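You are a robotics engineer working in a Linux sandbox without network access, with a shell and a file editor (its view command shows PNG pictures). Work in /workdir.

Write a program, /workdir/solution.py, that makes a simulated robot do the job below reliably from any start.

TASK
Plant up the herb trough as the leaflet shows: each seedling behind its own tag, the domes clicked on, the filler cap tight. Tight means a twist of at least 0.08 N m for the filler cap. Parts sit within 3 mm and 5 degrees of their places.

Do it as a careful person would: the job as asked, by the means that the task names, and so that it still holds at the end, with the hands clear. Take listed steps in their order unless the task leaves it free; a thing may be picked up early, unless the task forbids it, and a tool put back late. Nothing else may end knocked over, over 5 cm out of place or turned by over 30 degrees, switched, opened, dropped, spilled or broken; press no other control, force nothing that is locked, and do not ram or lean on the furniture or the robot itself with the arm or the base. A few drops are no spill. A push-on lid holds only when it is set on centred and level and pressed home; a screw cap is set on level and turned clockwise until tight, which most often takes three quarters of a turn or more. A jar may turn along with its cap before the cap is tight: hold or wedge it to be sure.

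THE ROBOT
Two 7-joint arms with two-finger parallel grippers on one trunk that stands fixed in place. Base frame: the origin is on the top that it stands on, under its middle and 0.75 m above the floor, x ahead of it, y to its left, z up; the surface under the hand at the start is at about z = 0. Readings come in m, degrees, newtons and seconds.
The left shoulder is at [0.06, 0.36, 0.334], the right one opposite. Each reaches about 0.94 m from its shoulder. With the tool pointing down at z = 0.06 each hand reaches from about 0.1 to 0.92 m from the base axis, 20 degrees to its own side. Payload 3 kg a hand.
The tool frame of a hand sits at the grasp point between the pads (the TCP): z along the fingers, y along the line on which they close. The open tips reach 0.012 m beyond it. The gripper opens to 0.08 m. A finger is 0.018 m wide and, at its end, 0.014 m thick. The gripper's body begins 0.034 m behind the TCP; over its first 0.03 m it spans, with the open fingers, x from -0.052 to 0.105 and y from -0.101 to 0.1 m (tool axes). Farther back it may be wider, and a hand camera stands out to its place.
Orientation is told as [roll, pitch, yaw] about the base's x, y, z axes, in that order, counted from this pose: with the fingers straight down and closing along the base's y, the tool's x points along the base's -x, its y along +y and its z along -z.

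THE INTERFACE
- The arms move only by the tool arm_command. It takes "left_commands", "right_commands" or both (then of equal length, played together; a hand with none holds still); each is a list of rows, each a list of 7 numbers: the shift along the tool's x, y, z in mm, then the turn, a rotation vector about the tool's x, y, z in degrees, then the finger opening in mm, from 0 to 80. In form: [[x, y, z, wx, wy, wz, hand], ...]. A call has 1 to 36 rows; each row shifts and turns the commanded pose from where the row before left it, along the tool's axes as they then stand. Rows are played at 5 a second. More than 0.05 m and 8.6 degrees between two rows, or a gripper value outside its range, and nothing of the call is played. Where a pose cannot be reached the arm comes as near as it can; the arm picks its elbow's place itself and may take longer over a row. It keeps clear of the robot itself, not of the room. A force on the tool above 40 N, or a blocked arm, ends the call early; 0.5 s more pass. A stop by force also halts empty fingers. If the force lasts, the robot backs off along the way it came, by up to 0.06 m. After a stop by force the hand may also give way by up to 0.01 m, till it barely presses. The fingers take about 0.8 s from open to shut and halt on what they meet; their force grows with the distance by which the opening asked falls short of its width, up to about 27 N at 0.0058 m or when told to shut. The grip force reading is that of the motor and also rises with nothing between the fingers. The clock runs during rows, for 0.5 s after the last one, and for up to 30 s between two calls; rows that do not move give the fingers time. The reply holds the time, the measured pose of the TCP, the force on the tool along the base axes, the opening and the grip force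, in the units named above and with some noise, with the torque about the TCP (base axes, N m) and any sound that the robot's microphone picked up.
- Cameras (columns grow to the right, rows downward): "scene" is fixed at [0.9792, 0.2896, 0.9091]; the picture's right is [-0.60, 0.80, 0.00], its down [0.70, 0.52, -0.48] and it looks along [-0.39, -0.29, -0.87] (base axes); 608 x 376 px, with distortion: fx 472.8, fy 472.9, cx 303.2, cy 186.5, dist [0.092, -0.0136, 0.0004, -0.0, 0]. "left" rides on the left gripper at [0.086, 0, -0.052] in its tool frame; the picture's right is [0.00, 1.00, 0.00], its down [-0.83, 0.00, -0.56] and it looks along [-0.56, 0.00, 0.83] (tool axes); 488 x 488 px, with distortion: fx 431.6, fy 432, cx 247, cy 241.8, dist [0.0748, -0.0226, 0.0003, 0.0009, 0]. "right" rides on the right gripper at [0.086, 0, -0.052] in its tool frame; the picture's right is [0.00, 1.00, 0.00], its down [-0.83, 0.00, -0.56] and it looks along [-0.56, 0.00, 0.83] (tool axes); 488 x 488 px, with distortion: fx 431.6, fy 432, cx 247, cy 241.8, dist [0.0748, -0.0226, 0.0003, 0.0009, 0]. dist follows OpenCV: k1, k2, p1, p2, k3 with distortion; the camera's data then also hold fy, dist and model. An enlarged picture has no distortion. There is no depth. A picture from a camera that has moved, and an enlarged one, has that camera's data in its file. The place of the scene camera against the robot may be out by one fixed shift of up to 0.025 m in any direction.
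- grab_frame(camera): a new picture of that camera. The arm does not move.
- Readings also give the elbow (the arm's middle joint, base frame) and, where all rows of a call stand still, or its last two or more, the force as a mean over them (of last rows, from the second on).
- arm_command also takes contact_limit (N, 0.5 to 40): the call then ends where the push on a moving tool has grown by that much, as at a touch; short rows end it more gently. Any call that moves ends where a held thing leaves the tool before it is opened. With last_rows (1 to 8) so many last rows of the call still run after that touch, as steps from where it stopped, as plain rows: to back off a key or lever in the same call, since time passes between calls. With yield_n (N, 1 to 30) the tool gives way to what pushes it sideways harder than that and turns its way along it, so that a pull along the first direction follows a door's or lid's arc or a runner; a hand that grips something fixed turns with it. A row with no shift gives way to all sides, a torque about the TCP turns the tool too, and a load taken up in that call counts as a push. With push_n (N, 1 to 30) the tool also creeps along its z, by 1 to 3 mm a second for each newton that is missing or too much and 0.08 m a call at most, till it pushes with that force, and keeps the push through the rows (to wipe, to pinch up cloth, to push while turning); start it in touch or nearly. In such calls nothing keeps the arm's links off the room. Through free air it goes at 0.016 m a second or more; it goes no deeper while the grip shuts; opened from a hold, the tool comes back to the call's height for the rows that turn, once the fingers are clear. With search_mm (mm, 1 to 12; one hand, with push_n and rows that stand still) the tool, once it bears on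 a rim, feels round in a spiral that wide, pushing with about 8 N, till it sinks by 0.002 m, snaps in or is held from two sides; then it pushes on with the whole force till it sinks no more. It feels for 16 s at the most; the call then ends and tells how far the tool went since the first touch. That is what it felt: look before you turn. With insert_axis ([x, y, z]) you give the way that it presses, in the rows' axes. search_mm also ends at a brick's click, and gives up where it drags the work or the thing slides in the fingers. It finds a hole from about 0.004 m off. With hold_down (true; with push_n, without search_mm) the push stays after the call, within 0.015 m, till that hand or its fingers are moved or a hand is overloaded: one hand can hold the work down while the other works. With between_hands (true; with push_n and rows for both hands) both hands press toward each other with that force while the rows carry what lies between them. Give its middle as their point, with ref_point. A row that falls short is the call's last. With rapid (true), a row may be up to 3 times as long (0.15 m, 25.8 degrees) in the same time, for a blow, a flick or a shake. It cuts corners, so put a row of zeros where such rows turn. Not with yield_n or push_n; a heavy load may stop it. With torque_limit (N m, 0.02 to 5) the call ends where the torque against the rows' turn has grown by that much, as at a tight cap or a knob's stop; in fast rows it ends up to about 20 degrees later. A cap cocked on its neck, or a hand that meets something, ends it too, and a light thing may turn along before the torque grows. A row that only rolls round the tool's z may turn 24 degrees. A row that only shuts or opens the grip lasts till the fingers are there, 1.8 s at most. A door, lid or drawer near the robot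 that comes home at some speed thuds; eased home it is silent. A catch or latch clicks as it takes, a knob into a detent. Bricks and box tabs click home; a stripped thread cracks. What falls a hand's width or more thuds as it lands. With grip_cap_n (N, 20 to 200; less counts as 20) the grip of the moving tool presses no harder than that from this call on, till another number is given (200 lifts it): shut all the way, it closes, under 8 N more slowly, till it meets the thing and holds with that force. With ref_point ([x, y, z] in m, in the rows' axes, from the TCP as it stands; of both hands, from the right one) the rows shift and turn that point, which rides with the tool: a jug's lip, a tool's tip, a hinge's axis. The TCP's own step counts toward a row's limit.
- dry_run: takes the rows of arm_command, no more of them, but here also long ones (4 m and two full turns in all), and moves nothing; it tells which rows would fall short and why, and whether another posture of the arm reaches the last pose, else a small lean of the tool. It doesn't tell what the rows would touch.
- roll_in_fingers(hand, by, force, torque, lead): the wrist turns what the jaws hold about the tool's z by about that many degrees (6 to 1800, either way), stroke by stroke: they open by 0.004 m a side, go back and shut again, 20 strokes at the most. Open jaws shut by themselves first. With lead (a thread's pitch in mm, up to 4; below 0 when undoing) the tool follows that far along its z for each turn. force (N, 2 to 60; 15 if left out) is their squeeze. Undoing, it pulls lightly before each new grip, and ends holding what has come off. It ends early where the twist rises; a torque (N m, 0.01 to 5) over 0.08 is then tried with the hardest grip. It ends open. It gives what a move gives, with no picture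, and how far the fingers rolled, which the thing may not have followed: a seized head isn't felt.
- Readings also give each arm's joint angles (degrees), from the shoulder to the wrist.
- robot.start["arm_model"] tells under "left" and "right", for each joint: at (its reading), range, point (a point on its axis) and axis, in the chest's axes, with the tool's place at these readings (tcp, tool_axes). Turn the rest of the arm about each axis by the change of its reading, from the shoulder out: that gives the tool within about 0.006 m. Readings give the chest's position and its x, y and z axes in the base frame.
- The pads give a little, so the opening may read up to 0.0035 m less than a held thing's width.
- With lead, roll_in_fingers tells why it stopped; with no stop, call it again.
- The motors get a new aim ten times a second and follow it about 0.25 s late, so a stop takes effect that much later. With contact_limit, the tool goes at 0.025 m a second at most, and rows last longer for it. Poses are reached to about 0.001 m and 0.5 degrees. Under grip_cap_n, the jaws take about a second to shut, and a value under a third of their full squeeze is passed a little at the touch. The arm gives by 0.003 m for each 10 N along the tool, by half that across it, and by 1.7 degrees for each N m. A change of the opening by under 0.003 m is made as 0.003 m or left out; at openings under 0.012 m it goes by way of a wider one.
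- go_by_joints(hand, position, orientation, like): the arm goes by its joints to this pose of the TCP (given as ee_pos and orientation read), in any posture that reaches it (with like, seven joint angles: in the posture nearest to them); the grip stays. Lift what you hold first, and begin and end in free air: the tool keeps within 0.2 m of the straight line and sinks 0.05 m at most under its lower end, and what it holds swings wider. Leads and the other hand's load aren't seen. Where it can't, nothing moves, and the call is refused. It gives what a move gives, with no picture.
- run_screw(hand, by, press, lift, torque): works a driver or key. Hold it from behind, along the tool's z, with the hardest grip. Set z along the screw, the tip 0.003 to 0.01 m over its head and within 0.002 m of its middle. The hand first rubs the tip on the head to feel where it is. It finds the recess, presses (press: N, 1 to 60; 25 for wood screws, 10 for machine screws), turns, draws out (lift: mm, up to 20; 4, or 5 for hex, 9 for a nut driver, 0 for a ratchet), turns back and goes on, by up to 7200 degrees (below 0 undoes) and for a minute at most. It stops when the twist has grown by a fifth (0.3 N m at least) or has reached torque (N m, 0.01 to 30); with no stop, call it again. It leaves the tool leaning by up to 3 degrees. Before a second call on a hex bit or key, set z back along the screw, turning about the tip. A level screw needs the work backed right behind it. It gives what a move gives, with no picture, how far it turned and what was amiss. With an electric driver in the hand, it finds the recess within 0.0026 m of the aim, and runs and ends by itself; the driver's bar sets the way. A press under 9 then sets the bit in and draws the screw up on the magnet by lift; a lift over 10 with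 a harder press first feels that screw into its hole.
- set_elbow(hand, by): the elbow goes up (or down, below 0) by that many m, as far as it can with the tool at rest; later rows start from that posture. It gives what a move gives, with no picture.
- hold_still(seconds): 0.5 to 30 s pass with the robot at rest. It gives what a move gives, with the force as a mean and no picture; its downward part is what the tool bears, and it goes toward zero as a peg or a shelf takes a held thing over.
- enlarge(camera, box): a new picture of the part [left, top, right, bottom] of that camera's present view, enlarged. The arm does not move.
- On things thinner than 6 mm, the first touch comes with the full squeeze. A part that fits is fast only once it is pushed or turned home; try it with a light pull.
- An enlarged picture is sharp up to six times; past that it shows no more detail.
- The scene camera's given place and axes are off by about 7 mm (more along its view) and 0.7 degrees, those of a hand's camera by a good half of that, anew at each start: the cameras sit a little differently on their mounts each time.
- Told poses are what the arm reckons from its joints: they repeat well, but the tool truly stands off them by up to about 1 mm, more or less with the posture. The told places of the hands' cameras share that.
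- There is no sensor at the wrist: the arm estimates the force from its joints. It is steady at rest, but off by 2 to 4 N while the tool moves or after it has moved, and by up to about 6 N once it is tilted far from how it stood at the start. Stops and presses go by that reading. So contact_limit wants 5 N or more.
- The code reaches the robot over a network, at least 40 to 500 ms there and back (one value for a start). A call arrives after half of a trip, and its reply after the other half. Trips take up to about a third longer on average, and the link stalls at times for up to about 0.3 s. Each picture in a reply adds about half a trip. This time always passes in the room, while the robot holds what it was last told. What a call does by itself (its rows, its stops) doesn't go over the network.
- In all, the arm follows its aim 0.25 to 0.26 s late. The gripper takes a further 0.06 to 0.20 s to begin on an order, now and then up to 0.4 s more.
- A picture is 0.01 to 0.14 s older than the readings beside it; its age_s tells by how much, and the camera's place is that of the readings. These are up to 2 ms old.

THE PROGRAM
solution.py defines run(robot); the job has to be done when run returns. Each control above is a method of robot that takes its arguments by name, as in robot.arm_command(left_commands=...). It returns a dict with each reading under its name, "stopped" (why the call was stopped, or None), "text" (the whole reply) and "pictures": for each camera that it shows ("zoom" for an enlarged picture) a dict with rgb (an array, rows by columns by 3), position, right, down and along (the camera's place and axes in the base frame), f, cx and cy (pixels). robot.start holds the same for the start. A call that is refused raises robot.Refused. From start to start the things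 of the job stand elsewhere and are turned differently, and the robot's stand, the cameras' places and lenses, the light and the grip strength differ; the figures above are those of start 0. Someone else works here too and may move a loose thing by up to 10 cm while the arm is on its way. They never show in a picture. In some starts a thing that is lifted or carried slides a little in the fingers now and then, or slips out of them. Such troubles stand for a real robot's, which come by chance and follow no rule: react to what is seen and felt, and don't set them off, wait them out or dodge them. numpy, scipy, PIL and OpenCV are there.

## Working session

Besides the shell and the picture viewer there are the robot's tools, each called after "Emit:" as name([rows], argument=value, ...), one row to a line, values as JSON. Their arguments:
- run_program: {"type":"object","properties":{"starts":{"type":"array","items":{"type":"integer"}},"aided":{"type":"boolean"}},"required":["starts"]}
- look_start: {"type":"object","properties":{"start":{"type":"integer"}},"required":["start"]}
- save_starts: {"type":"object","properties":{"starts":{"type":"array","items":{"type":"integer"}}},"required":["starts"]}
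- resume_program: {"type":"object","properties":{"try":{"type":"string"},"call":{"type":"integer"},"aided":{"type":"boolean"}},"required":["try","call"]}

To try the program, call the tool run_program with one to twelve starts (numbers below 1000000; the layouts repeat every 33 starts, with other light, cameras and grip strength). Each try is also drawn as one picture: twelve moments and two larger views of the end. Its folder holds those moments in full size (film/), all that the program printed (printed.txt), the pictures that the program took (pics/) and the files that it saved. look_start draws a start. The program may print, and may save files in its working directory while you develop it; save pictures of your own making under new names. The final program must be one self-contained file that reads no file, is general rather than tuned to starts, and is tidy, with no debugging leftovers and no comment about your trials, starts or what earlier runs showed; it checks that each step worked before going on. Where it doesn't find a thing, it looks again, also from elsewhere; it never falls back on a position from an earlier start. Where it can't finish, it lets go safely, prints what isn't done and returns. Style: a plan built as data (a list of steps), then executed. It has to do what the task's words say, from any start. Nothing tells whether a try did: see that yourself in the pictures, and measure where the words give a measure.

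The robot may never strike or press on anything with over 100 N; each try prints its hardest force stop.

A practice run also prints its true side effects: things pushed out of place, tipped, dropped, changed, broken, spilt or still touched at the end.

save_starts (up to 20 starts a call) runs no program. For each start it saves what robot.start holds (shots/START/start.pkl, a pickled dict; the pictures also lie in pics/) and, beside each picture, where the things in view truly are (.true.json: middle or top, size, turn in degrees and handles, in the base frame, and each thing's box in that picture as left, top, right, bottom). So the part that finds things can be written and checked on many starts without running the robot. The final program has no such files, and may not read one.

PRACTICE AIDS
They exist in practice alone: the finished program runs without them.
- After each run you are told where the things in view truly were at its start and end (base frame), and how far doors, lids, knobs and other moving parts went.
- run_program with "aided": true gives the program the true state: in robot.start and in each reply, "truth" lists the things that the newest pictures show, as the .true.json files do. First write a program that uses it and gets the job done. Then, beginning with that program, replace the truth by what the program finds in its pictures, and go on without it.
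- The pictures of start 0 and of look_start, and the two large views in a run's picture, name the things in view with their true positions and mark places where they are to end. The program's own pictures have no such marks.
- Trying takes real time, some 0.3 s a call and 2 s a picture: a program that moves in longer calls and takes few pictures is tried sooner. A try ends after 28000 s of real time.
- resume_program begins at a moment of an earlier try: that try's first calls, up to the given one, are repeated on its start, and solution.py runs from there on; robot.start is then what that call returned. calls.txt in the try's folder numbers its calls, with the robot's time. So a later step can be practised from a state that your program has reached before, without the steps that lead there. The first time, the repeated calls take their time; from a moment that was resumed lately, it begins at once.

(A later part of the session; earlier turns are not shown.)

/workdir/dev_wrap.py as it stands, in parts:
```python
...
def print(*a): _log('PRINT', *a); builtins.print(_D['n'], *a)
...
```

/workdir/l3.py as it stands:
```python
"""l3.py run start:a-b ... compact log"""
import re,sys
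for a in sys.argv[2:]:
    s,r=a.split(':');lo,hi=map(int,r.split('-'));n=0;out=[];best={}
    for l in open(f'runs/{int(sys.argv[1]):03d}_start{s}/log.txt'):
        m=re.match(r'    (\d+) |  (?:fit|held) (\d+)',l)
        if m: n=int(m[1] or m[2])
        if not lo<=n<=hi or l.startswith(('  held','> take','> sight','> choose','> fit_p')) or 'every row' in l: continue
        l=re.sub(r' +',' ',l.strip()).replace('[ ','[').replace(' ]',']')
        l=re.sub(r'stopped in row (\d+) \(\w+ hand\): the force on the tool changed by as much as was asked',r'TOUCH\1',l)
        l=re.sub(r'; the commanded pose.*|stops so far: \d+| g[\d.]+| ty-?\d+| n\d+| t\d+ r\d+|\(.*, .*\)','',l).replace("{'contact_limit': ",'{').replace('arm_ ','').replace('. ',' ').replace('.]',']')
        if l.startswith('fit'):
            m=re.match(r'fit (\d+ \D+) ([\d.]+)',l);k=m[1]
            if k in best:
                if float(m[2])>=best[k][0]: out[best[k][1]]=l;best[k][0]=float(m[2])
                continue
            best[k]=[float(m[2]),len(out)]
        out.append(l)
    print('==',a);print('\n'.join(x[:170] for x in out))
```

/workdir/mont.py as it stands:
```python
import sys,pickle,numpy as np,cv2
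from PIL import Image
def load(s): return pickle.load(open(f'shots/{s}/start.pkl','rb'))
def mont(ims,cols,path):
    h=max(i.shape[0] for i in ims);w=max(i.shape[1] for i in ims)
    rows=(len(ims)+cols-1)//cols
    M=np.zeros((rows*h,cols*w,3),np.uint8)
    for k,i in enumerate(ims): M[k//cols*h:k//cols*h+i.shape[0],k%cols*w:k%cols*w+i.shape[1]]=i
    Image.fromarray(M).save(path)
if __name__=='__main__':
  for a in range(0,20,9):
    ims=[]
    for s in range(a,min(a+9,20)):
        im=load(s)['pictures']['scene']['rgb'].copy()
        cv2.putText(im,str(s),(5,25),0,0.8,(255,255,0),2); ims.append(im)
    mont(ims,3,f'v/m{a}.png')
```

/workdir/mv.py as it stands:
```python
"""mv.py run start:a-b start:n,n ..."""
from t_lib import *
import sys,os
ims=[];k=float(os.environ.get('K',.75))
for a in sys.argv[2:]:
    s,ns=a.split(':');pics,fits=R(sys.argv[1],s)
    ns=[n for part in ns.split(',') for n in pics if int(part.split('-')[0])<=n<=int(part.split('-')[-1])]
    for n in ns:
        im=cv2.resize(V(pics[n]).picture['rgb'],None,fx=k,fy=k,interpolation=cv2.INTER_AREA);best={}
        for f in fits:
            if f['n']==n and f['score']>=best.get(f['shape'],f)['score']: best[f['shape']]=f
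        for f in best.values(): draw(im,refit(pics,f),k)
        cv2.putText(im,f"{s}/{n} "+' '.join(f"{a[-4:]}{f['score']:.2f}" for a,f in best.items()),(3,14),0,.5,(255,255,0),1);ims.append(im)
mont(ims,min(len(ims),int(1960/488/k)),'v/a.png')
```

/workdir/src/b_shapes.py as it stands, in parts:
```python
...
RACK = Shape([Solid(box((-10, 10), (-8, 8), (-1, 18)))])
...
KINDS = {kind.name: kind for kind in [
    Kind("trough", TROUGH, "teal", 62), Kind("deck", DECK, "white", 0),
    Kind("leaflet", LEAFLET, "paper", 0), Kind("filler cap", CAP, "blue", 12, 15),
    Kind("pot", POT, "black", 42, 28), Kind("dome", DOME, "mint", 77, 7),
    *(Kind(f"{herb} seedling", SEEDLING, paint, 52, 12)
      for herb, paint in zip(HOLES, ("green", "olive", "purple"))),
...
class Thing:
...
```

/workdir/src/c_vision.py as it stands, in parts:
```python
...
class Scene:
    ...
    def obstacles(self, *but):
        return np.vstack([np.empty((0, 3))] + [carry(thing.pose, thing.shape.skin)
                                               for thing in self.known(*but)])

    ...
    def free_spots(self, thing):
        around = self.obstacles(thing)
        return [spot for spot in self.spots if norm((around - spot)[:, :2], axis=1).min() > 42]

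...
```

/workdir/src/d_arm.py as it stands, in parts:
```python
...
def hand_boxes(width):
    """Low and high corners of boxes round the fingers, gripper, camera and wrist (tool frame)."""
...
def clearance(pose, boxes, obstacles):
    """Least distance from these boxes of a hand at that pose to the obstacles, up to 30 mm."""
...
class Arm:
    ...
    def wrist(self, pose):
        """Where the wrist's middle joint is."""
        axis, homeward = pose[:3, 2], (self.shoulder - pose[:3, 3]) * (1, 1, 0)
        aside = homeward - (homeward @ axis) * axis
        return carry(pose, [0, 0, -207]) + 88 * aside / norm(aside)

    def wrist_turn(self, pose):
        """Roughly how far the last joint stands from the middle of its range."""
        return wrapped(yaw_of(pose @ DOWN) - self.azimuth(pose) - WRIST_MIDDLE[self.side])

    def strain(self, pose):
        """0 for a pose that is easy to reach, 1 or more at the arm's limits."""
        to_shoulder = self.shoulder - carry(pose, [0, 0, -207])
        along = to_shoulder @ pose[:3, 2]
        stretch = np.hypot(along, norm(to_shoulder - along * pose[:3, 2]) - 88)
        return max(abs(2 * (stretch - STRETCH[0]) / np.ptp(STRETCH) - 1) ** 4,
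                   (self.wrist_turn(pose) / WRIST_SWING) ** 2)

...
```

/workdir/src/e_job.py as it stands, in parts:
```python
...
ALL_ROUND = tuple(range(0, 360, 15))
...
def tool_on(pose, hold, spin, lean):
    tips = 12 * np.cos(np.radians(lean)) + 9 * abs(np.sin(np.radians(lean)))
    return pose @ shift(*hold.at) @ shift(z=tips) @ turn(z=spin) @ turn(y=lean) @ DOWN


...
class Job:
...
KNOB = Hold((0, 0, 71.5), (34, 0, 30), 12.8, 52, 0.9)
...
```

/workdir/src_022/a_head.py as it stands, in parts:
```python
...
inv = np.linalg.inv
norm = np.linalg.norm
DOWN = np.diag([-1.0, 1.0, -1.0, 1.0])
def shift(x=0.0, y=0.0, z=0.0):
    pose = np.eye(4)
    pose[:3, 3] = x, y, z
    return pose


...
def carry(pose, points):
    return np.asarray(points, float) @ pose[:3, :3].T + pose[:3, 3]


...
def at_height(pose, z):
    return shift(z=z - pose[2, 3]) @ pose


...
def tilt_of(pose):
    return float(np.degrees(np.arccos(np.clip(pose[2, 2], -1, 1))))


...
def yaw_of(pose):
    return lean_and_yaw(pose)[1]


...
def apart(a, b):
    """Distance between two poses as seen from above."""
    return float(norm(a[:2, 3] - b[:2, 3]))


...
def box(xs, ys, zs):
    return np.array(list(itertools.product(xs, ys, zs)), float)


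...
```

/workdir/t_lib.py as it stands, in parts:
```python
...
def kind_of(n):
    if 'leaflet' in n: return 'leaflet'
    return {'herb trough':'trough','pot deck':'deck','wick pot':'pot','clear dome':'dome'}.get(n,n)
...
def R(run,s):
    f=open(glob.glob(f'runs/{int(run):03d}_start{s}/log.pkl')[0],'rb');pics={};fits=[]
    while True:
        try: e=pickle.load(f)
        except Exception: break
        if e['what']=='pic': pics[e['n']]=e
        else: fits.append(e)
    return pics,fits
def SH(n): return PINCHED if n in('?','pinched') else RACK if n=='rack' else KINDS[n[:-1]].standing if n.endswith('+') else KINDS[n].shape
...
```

View /workdir/v/a.png

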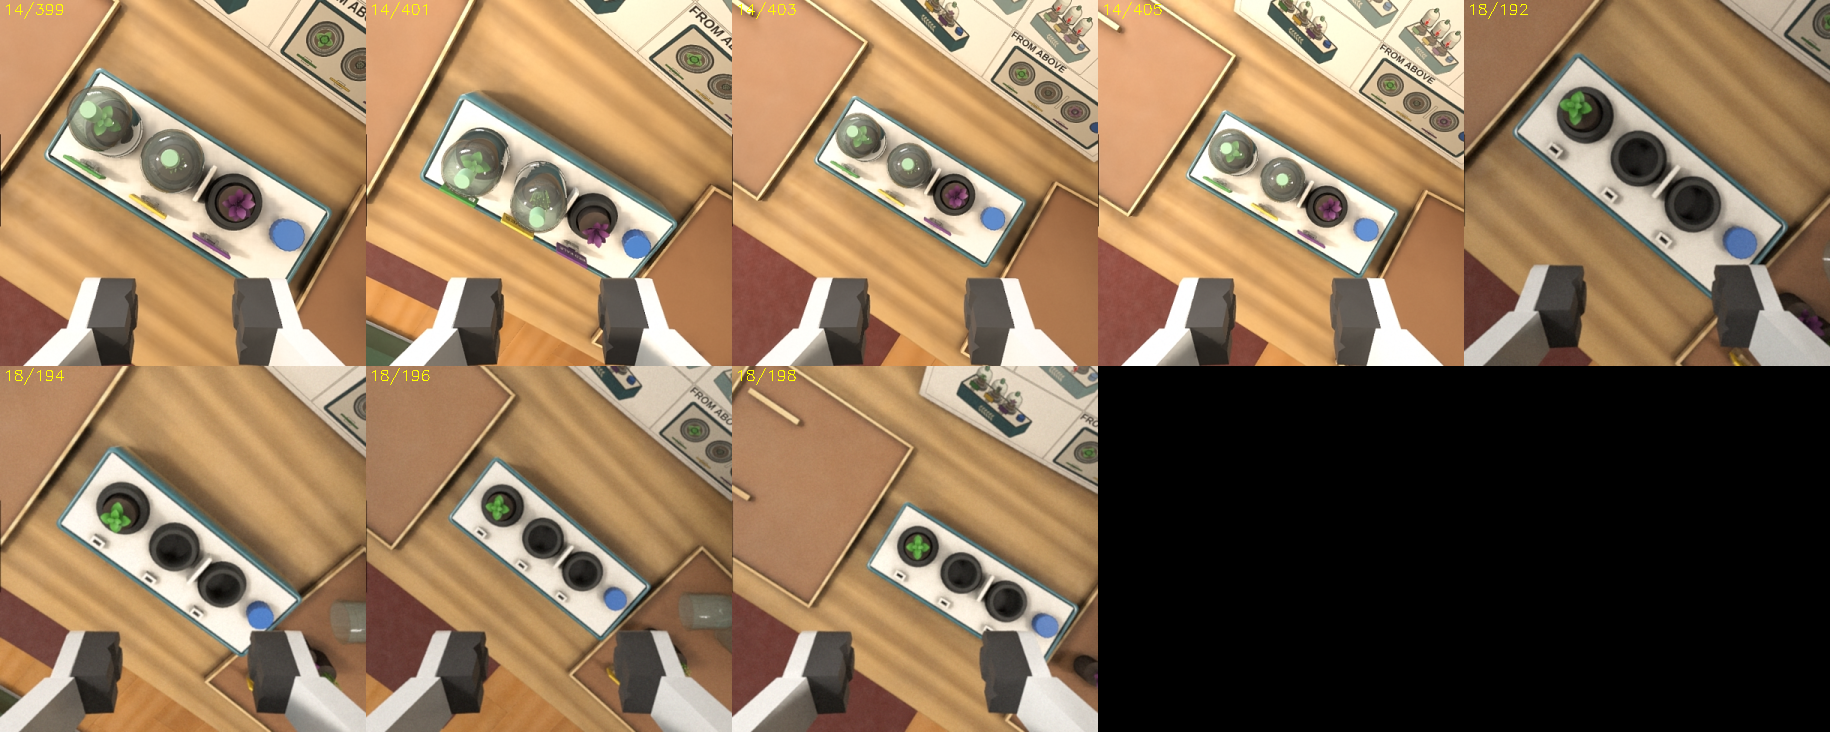

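```bash
cd /workdir && python l3.py 25 0:338-346 4:334-342 | cut -c1-200; python mv.py 25 0:343-345 4:339-341 14:388-394 11:203-207 12:58-68
```

```text
== 0:338-346
338 l 18 {6} [527.1 -83.5 149.8] [-0.8 0.3 -109.3] F [1.1 -1.3 1.6] w13.1 TOUCH18
339 l 8 {'push_n': 30, 'yield_n': 2} [527 -83.8 145.6] [0.1 -0.2 -109.3] F [-1 0.2 30.2] w13.1 heard: snap
340 l 6 [525.9 -82.6 145.5] [0.3 -0.2 -109.3] F [2.3 -2.6 10.5] w13.1
341 l 3 [525.9 -82.5 145.6] [0.3 -0.2 -109.3] F [0.8 -0.6 2.4] w30.1
342 l 4 [525.6 -81.9 201] [-0.1 0.1 -109.3] F [2.1 0.1 1.6] w30.1
> check_seated left dome dome
fit 343 deck 1.00 0.20 [540.6 -67.4 61.9] y70.9 l[0.1 0] d [-0.2 0.3 -0.1] ERR [0.6 -0.4 1.9] tt0
fit 343 dome 0.84 0.95 [526.6 -83.4 65.8] y70.9 l[-1 -0.1] d [-0.5 0.1 -0.1] ERR [0.5 0.4 2.2] tt0
STEP 13 dome call 343
344 l 26 [515 122.3 246.1] [-0.2 34.7 -27.5] F [0.4 -2.1 -0.4] w30.1
> stand_up dome
PRINT dome: the dome is out of reach
> recover dome
346 l 20 [400.4 558 360.8] [0 0 -0.1] F [1.1 -2.2 1.2] w30.1
== 4:334-342
334 l 17 {6} [505.6 -64.9 149.7] [-0.1 -0.1 -91.9] F [0.8 -0.5 3] w12.9 TOUCH17
335 l 8 {'push_n': 30, 'yield_n': 2} [505.5 -63.9 147.7] [0 -0.1 -91.5] F [-0.9 1.6 29.8] w12.9 heard: snap
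336 l 5 [504.8 -62.6 147.4] [-0.4 -0.1 -91.5] F [2.9 -2.7 9.5] w12.9
337 l 3 [504.8 -62.6 147.4] [-0.5 -0.1 -91.5] F [1.1 -0.8 1.7] w29.9
338 l 4 [503.7 -62.2 203.1] [-0.8 0.3 -91.5] F [1.2 -0.9 0.1] w29.9
> check_seated left dome dome
fit 339 deck 1.00 0.22 [513.7 -44.8 61.3] y88.3 l[0 0] d [-0.2 -0.4 -0] ERR [-0.3 0.2 1.3] tt0
fit 339 dome 0.92 0.96 [504.5 -64.9 65.3] y88.3 l[-1.5 -0.2] d [-0.6 -0 -0] ERR [0.4 1.2 1.8] tt0
STEP 13 dome call 339
340 l 24 [489.3 211.3 245.9] [0.4 34.1 -18.9] F [3.5 -0.5 -0.7] w29.9
> stand_up dome
PRINT dome: the dome is out of reach
> recover dome
342 l 17 [400.2 557.9 360] [-0.1 0.3 0.2] F [-0.3 -1.8 0.6] w29.9
```

View /workdir/v/a.png

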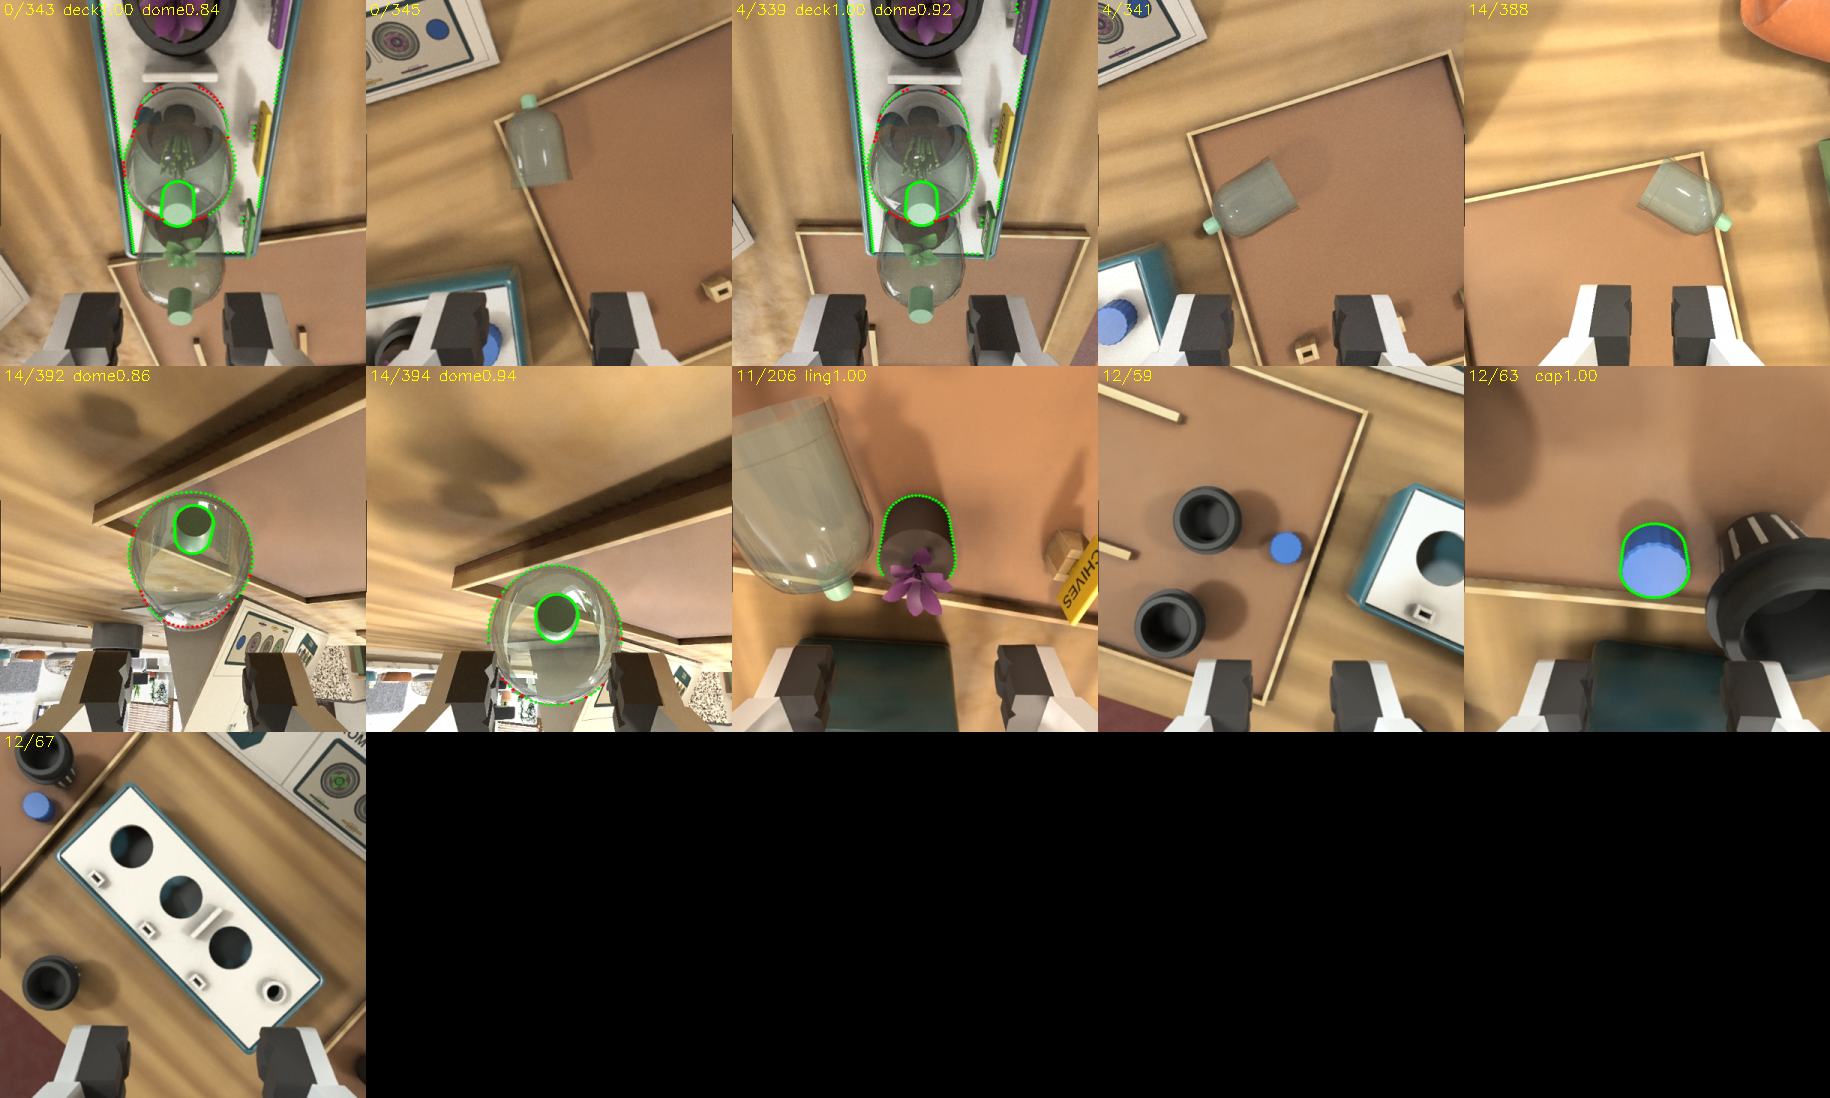

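```bash
cd /workdir && python l3.py 25 11:200-207 11:217-222 11:231-235 11:243-250 12:60-64 13:68-72| cut -c1-170; python mv.py 25 11:200-206 11:216-222 11:230-235 11:243-248 13:66-72
```

```text
== 11:200-207
fit 200 deck 1.00 0.35 [515.2 -76.2 60.6] y81.4 l[-0.1 0] d [0.1 -0.2 0.2] ERR [0.2 0.8 0.6] tt0
fit 200 basil seedling 0.78 0.39 [503.8 -95.3 48.5] y81.5 l[-0.5 0.4] d [-0.1 0.1 -0.1] ERR [1 0 -1] tt0
STEP 7 red kale seedling call 200
201 l 22 [612.4 140.7 236] [0.3 34.3 -21.3] F [0.5 1.6 -0.1] w40.7
> pick left red kale seedling
205 l 24 [571.6 156.5 101.1] [-0.3 -0.1 -93.7] F [0.9 1.3 1.4] w49.6
fit 206 basil seedling 1.00 1.00 [571.8 157.8 5] y-91.5 l[-0.5 0.1] d [-0 -0 0] ERR [-0.1 1.1 1.5] tt0
207 l 9 {8} [573 157.3 72.1] [0.3 -0.1 -93.8] F [-0.1 2 1.2] w49.6 TOUCH9
PRINT red kale seedling: the hand met something on its way to the red kale seedling
> recover red kale seedling
== 11:217-222
> pick right red kale seedling
218 r 31 [572 158.9 102.8] [0 -0.2 112.3] F [-1.6 -0.4 0.7] w50.0
fit 219 basil seedling 0.98 1.00 [571.9 156.6 5.5] y111.2 l[0.1 0] d [-0.2 -0.8 0.5] ERR [-0.1 -0.5 2] tt0
220 r 9 {8} [572.2 157 69.8] [0 -0.2 112.3] F [0.2 0.7 1] w50.0
fit 221 basil seedling 1.00 1.00 [571.5 156.7 5.2] y114.5 l[0.3 0.1] d [-0 0 0] ERR [-0.4 -0.5 1.7] tt0
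222 r 7 {8} [571.7 156.2 59.4] [0.1 -0.3 112.4] F [-1.2 0.7 1.8] w50.0 TOUCH6
PRINT red kale seedling: the hand met something on its way to the red kale seedling
> recover red kale seedling
== 11:231-235
231 l 30 [572 157.7 100.8] [-0.3 -0.3 -121.2] F [1.3 1.6 0.2] w49.6
fit 232 basil seedling 0.94 1.00 [571.9 157.6 4.6] y-120.0 l[-0.1 0.1] d [-0 -0 0] ERR [-0.1 0.7 1.1] tt0
233 l 8 {8} [572.4 157.3 70.6] [-0.2 0 -121.1] F [1.5 2.2 3.8] w49.6
fit 234 basil seedling 0.89 1.00 [571.9 157.7 4.6] y-115.6 l[0 -0] d [-0.1 0 -0.4] ERR [-0.1 0.7 1.1] tt0
235 l 7 {8} [572.3 156.7 69.8] [-0.1 0 -121.2] F [1.2 0.5 1.9] w49.6 TOUCH2
PRINT red kale seedling: the hand met something on its way to the red kale seedling
> recover red kale seedling
== 11:243-250
> pick left red kale seedling
245 l 11 [572.2 159.2 101.5] [0.2 0.1 -26] F [0.4 2.1 0.7] w49.6
fit 246 basil seedling 0.77 1.00 [571.8 157.4 4.8] y-24.0 l[-0.1 -0.2] d [-0.2 0.1 -0.2] ERR [-0.3 0.4 1.3] tt0
247 l 9 {8} [572.7 156.5 69] [-0.1 -0.2 -26] F [1.1 1.6 0.2] w49.6
fit 248 basil seedling 0.55 1.00 [571.6 157.5 4.9] y-22.6 l[-0.2 -0.1] d [-0.2 0.2 -0.1] ERR [-0.4 0.6 1.4] tt0
249 l 7 {8} [571.7 157.9 44.7] [-0.1 -0.2 -26] F [0 2.7 1.1] w49.6
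250 l 3 [571.8 157.8 45] [-0.1 -0.2 -26] F [0.3 2.5 1.4] w29.2 stopped in row 3 (left hand): the held thing left the tool
== 12:60-64
> pick right filler cap
62 r 26 [499.7 -259.3 80.1] [0.3 0 90.8] F [-0.1 -1.9 0.2] w38.4
fit 63 filler cap 1.00 1.00 [500.3 -259.1 4.4] y89.9 l[-0.1 -0.1] d [0.1 1 -0.6] ERR [1.2 0.9 -0.6] tt0
64 r 9 {8} [499.8 -260.1 70.4] [0.3 0 90.8] F [-1.4 -0.4 0.1] w38.4 TOUCH4
PRINT filler cap: the hand met something on its way to the filler cap
> recover filler cap
== 13:68-72
68 r 22 [555.6 -441.5 78.4] [-0.2 -0.2 50.2] F [-0.8 -0.3 -0.1] w38.6
fit 69 filler cap 0.99 1.00 [555.9 -439.4 3.2] y49.6 l[-0.3 0.5] d [-0 0 -0] ERR [0 0.6 -1.8] tt0
70 r 9 {8} [555.9 -439.4 44.3] [0.3 0.3 50.3] F [1 0.7 -2] w38.6
fit 71 filler cap 1.00 1.00 [556.1 -439.3 3.1] y48.4 l[-0.2 0.5] d [-0.1 -0 0] ERR [0.2 0.7 -1.9] tt0
72 r 7 {8} [555.6 -439.3 23.9] [-0.1 -0.1 50.2] F [-0.5 -0.1 0] w38.6 TOUCH7
PRINT filler cap: the hand met something on its way to the filler cap
> recover filler cap
```

View /workdir/v/a.png

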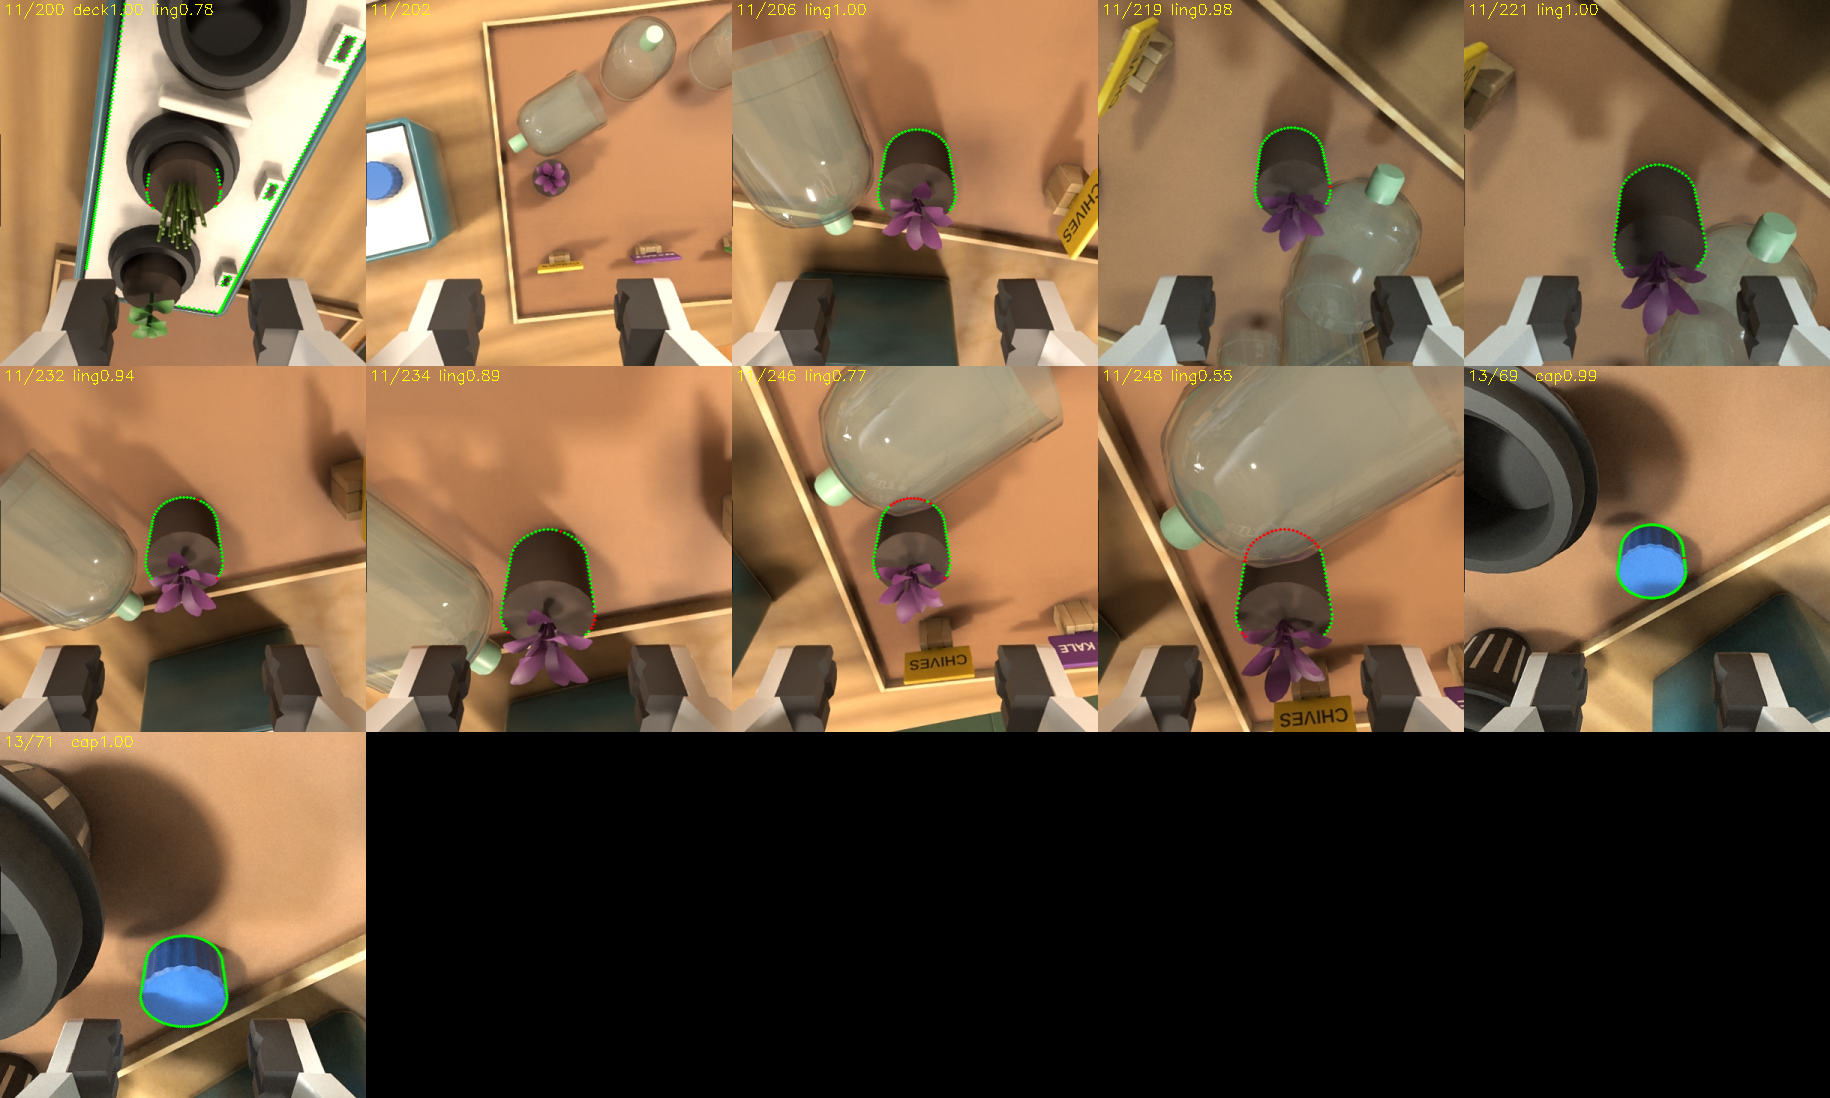

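```bash
cd /workdir && cat > t16.py <<'E'
from t_lib import *
for s,n,z in ((11,206,72),(11,221,59),(12,63,70),(13,71,23.9),(14,394,38.9)):
    pics,fits=R(25,s);e=pics[n];tool=at_height(e['pose'],z)
    print('--',s,n,[t[0] for t in e['things'] if t[2] is None])
    for name,sh,pose,state in e['things']:
        if pose is None: continue
        p=carry(pose,SH(sh).skin);c=clearance(tool,hand_boxes(e['width']),p)
        if c<20 or apart(pose,tool)<120:
            tr=[np.array(t['centre'])*1000 for t in e['truth'] if kind_of(t['name'])==name];m=carry(pose,SH(sh).middle)
            print(name,round(c,1),carry(inv(tool),m),'tilt',round(tilt_of(pose)),'err',min([m-t for t in tr],key=norm,default=None))
    if s==14: print([(t['name'],t['centre'],t.get('size')) for t in pics[388]['truth']])
E
python t16.py; grep -n "scene\|missing" runs/025_start11/log.txt | cut -c1-120 | head -40
```

```text
-- 11 206 []
dome 30.0 [  1.26 -98.72  41.68] tilt 89 err [-51.97 -10.59  -2.24]
red kale seedling 11.7 [ 0.59  0.55 34.72] tilt 0 err [0.08 0.34 2.28]
chive tag 30.0 [-15.88  79.08  47.17] tilt 1 err [ 0.32  0.8  -0.51]
red kale tag 30.0 [67.37 96.37 47.02] tilt 0 err [-0.04  0.76 -0.52]
-- 11 221 []
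dome 30.0 [-44.64  88.9   28.37] tilt 89 err [-51.97 -11.59  -2.24]
red kale seedling 9.2 [ 0.1   0.46 22.01] tilt 0 err [-0.16 -0.43  1.99]
chive tag 30.0 [ 48.87 -63.46  34.36] tilt 1 err [ 0.48  0.75 -0.5 ]
red kale tag 30.0 [ -18.43 -115.37   34.56] tilt 0 err [-0.05  0.72 -0.52]
-- 12 63 []
filler cap 30.0 [ 0.66 -1.06 53.64] tilt 0 err [ 1.17 -0.11  3.35]
pot 30.0 [69.98  7.11 40.72] tilt 1 err [ 40.06 -63.49  -2.46]
pot 30.0 [ 80.76 -83.15  39.6 ] tilt 1 err [ 2.48 -0.97 -1.79]
-- 13 71 []
trough 5.4 [-155.35  134.5    -9.32] tilt 0 err [ 1.16 -0.67  1.78]
deck 11.5 [-155.52  133.84  -45.32] tilt 0 err [0.99 0.11 1.78]
filler cap 4.7 [ 0.23 -0.09 12.74] tilt 0 err [-0.05  0.59 -1.84]
pot 11.1 [ 55.73 -43.52  -5.59] tilt 1 err [-0.06 -0.81 -2.33]
pot 19.2 [-65.58 -88.41  -7.91] tilt 0 err [ 1.06 -1.27 -0.85]
-- 14 394 []
dome 5.0 [-33.37   0.26  29.  ] tilt 88 err [ 0.63 -0.04  0.02]
[('herb trough', [0.508, -0.122, 0.031], [0.276, 0.108, 0.062]), ('pot deck', [0.507, -0.122, 0.067], [0.264, 0.096, 0.022]), ('wick pot', [0.494, -0.211, 0.048], [0.057, 0.057, 0.053]), ('basil seedling', [0.493, -0.212, 0.079], [0.033, 0.033, 0.062]), ('basil tag', [0.54, -0.214, 0.07], [0.04, 0.003, 0.038]), ('wick pot', [0.497, -0.141, 0.048], [0.057, 0.057, 0.053]), ('chive seedling', [0.496, -0.141, 0.081], [0.033, 0.033, 0.066]), ('chive tag', [0.544, -0.144, 0.07], [0.04, 0.003, 0.038]), ('wick pot', [0.502, -0.072, 0.048], [0.057, 0.057, 0.053]), ('red kale seedling', [0.503, -0.072, 0.078], [0.033, 0.033, 0.06]), ('red kale tag', [0.549, -0.074, 0.07], [0.04, 0.003, 0.038]), ('filler cap', [0.506, -0.013, 0.069], [0.03, 0.03, 0.016]), ('clear dome', [0.494, -0.211, 0.105], [0.058, 0.058, 0.083]), ('clear dome', [0.497, -0.141, 0.105], [0.058, 0.058, 0.083]), ('clear dome', [0.465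, 0.3, 0.033], [0.058, 0.058, 0.083]), ('parts tray', [0.562, 0.188, 0.012], [0.27, 0.29, 0.024])]
9:  scene trough [512.7 -75.1  -2.5] y-99.0 l[-0. -0.]
10:  scene deck [ 515.1 -452.    17.2] y169.2 l[ 0.2 -0.3]
11:  scene leaflet [243.4 -56.1   0. ] y85.7 l[-1.7 -0.7]
12:  scene filler cap [ 547.8 -279.5    1.5] y3.8 l[ 0.4 -0.5]
13:  scene pot [ 536.5 -348.1    0.1] y1.9 l[-0.6 -0.6]
14:  scene pot [653.  -85.8  -4.1] y4.6 l[-0.   0.2]
15:  scene dome [501.2 266.3   2.9] y3.8 l[0.2 0.2]
16:  scene dome [464.2 209.   30.3] y-80.1 l[86. 15.]
17:  scene dome [524.5 348.3   3. ] y-3.7 l[ 0.2 -0.2]
18:  scene basil seedling [592.7 241.7   6.1] y-0.4 l[-0.2 -0.3]
19:  scene chive seedling [615.9 322.5   5.9] y4.0 l[-0.  -0.3]
20:  scene red kale seedling [569.7 159.9   7.2] y-1.5 l[-0.2 -0. ]
21:  scene basil tag [692.5 301.3   6. ] y74.4 l[0.2 0.6]
22:  scene chive tag [647.6 138.7   6. ] y74.2 l[-0.2  0.6]
23:  scene red kale tag [669.7 219.3   6. ] y74.2 l[0.2 0.5]
24:  missing ['pot']
31:  scene pot [ 663.8 -335.9    0.1] y1.8 l[-0.6 -0.4]
559:  scene basil tag [695.8 299.4   6. ] y74.7 l[-0.  0.]
602:  scene chive tag [649.5 136.3   6. ] y74.8 l[-0.  0.]
643:  scene dome [517.4 220.5  39. ] y-80.1 l[94.1 16.5]
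644:  scene red kale tag [672.7 217.6   6. ] y74.7 l[-0.  0.]
790:  scene dome [505.1 264.2   2.5] y-88.6 l[ 0.1 -0.1]
```

```bash
cd /workdir && cat >> t_lib.py <<'E'
import io
def _statics():
    d = {'k' + n: k for n, k in KINDS.items()}
    d.update({'s' + n: k.shape for n, k in KINDS.items()}); d.update({'t' + n: k.standing for n, k in KINDS.items() if k.standing}); d['rack'] = RACK
    return d
class _Up(pickle.Unpickler):
    def persistent_load(s, n): return _statics()[n]
def job_at(run,s,i,n=None):
    st=_Up(open(f'runs/{int(run):03d}_start{s}/state{i}.pkl','rb')).load()
    robot=types.SimpleNamespace(start=st['start'],Refused=KeyboardInterrupt,dry_run=lambda **k:{'text':''})
    job=Job(robot);job.call_on=lambda a:a
    while len(job.scene.things)<len(st['things']): job.scene.things.append(Thing(None,None))
    for t,v in zip(job.scene.things,st['things']): vars(t).update(v)
    vars(job.scene).update(st['scene'])
    for k,v in st['arms'].items(): vars(job.arms[k]).update(v)
    if n:
        e=R(run,s)[0];e=e[min(k for k in e if k>=n)]
        for t,v in zip(job.scene.things,e['things']): t.shape,t.pose,t.state=SH(v[1]),v[2],v[3]
    return job
E
cat > t17.py <<'E'
from t_lib import *
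for s,n in ((0,347),(4,343)):
    job=job_at(25,s,13,n);sc=job.scene;th=[t for t in sc.things if t.kind.name=='dome' and t.state=='loose'][0]
    print(s,th.pose[:3,3],th.pose[:3,2],sc.leaflet.pose[:3,3],yaw_of(sc.leaflet.pose),len(sc.free_spots(th)))
    around=sc.obstacles(th)
    for arm in job.arms.values():
      for lean in (45,60,75,90,-45,-60,-75,-90):
        for spin in ALL_ROUND:
            tool=tool_on(th.pose,KNOB,spin,lean)
            if abs(tool[2,1])<.14 and tool[2,2]<0:
                boxes=hand_boxes(34)
                print(arm.side,lean,'tilt %.0f strain %.2f turn %.0f low %.0f room %.0f wz %.0f wd %.0f'%(tilt_of(tool@DOWN),arm.strain(tool),arm.wrist_turn(tool),min(carry(tool, box(*np.transpose(each)))[:, 2].min() for each in boxes),min(clearance(shift(z=up) @ tool, boxes, around) for up in (0, 25, 55)),arm.wrist(tool)[2],norm(around - arm.wrist(tool), axis=1).min()))
print(job.robot.start['arm_model']['left'])
E
python t17.py
```

```text
0 [476.06 138.08  43.11] [-0.94  0.3  -0.16] [212.2  -38.07  -0.02] -99.93883497956294 9
left 45 tilt 54 strain 0.45 turn 58 low -33 room -30 wz 84 wd 82
left 60 tilt 39 strain 0.51 turn 57 low -4 room -30 wz 137 wd 73
left 75 tilt 24 strain 0.51 turn 57 low 15 room -26 wz 184 wd 65
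left 90 tilt 9 strain 0.30 turn 57 low 17 room 9 wz 221 wd 60
left -45 tilt 54 strain 0.67 turn -122 low 14 room -30 wz 84 wd 82
left -60 tilt 39 strain 0.67 turn -123 low 15 room -30 wz 137 wd 73
left -75 tilt 24 strain 0.67 turn -123 low 15 room -26 wz 184 wd 65
left -90 tilt 9 strain 0.67 turn -123 low 17 room 11 wz 221 wd 60
right 45 tilt 54 strain 0.64 turn -120 low -33 room -30 wz 140 wd 7
right 60 tilt 39 strain 0.64 turn -120 low -4 room -30 wz 179 wd 23
right 75 tilt 24 strain 0.64 turn -120 low 15 room -26 wz 211 wd 12
right 90 tilt 9 strain 0.64 turn -120 low 17 room 9 wz 231 wd 66
right -45 tilt 54 strain 0.16 turn 60 low 14 room -30 wz 140 wd 7
right -60 tilt 39 strain 0.16 turn 60 low 15 room -30 wz 179 wd 23
right -75 tilt 24 strain 0.16 turn 60 low 15 room -26 wz 211 wd 12
right -90 tilt 9 strain 0.16 turn 60 low 17 room 11 wz 231 wd 66
4 [448.86 227.24  36.37] [ 0.21 -0.98 -0.  ] [211.2  -15.18  -0.04] 94.23447659641806 9
left 45 tilt 45 strain 1.37 turn 175 low -10 room -27 wz 214 wd 128
left 60 tilt 30 strain 1.37 turn 175 low 21 room -22 wz 241 wd 166
left 75 tilt 15 strain 1.36 turn 175 low 22 room -13 wz 250 wd 181
left 90 tilt 0 strain 1.36 turn 175 low 24 room 5 wz 243 wd 170
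left -45 tilt 45 strain 0.00 turn -5 low 21 room -27 wz 214 wd 128
left -60 tilt 30 strain 0.00 turn -5 low 21 room -10 wz 241 wd 166
left -75 tilt 15 strain 0.00 turn -5 low 22 room 2 wz 250 wd 181
left -90 tilt 0 strain 0.02 turn -5 low 24 room 18 wz 243 wd 170
right 45 tilt 45 strain 0.00 turn 6 low -10 room -27 wz 151 wd 58
right 60 tilt 30 strain 0.00 turn 6 low 21 room -22 wz 190 wd 93
right 75 tilt 15 strain 0.01 turn 6 low 22 room -13 wz 221 wd 133
right 90 tilt 0 strain 0.03 turn 6 low 24 room 5 wz 243 wd 170
right -45 tilt 45 strain 1.34 turn -174 low 21 room -27 wz 151 wd 58
right -60 tilt 30 strain 1.34 turn -174 low 21 room -10 wz 190 wd 93
right -75 tilt 15 strain 1.34 turn -174 low 22 room 2 wz 221 wd 133
right -90 tilt 0 strain 1.35 turn -174 low 24 room 18 wz 243 wd 170
{'at': [-1.81, -3.77, -0.44, 134.3, -0.04, 49.48, -2.13], 'range': [[-164.0, 164.0], [-99.0, 99.0], [-164.0, 164.0], [6.0, 174.0], [-164.0, 164.0], [-33.0, 179.0], [-209.0, 119.0]], 'point': [[0.06, 0.36, 0.0], [0.06, 0.36, 0.0], [0.0392, 0.3593, 0.3154], [0.1215, 0.3626, 0.3208], [0.4667, 0.376, 0.1339], [0.4667, 0.376, 0.1339], [0.5546, 0.3794, 0.0269]], 'axis': [[0.0, 0.0, -1.0], [-0.0315, 0.9995, 0.0], [0.0657, 0.0021, -0.9978], [-0.0392, 0.9992, -0.0005], [-0.7594, -0.0294, 0.6499], [-0.0387, 0.9993, 0.0], [0.0002, 0.0, 1.0]], 'slides': [False, False, False, False, False, False, False], 'tcp': [0.5546, 0.3794, -0.0731], 'tool_axes': [[-1.0, -0.0015, 0.0002], [-0.0015, 1.0, 0.0], [-0.0002, 0.0, -1.0]]}
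```

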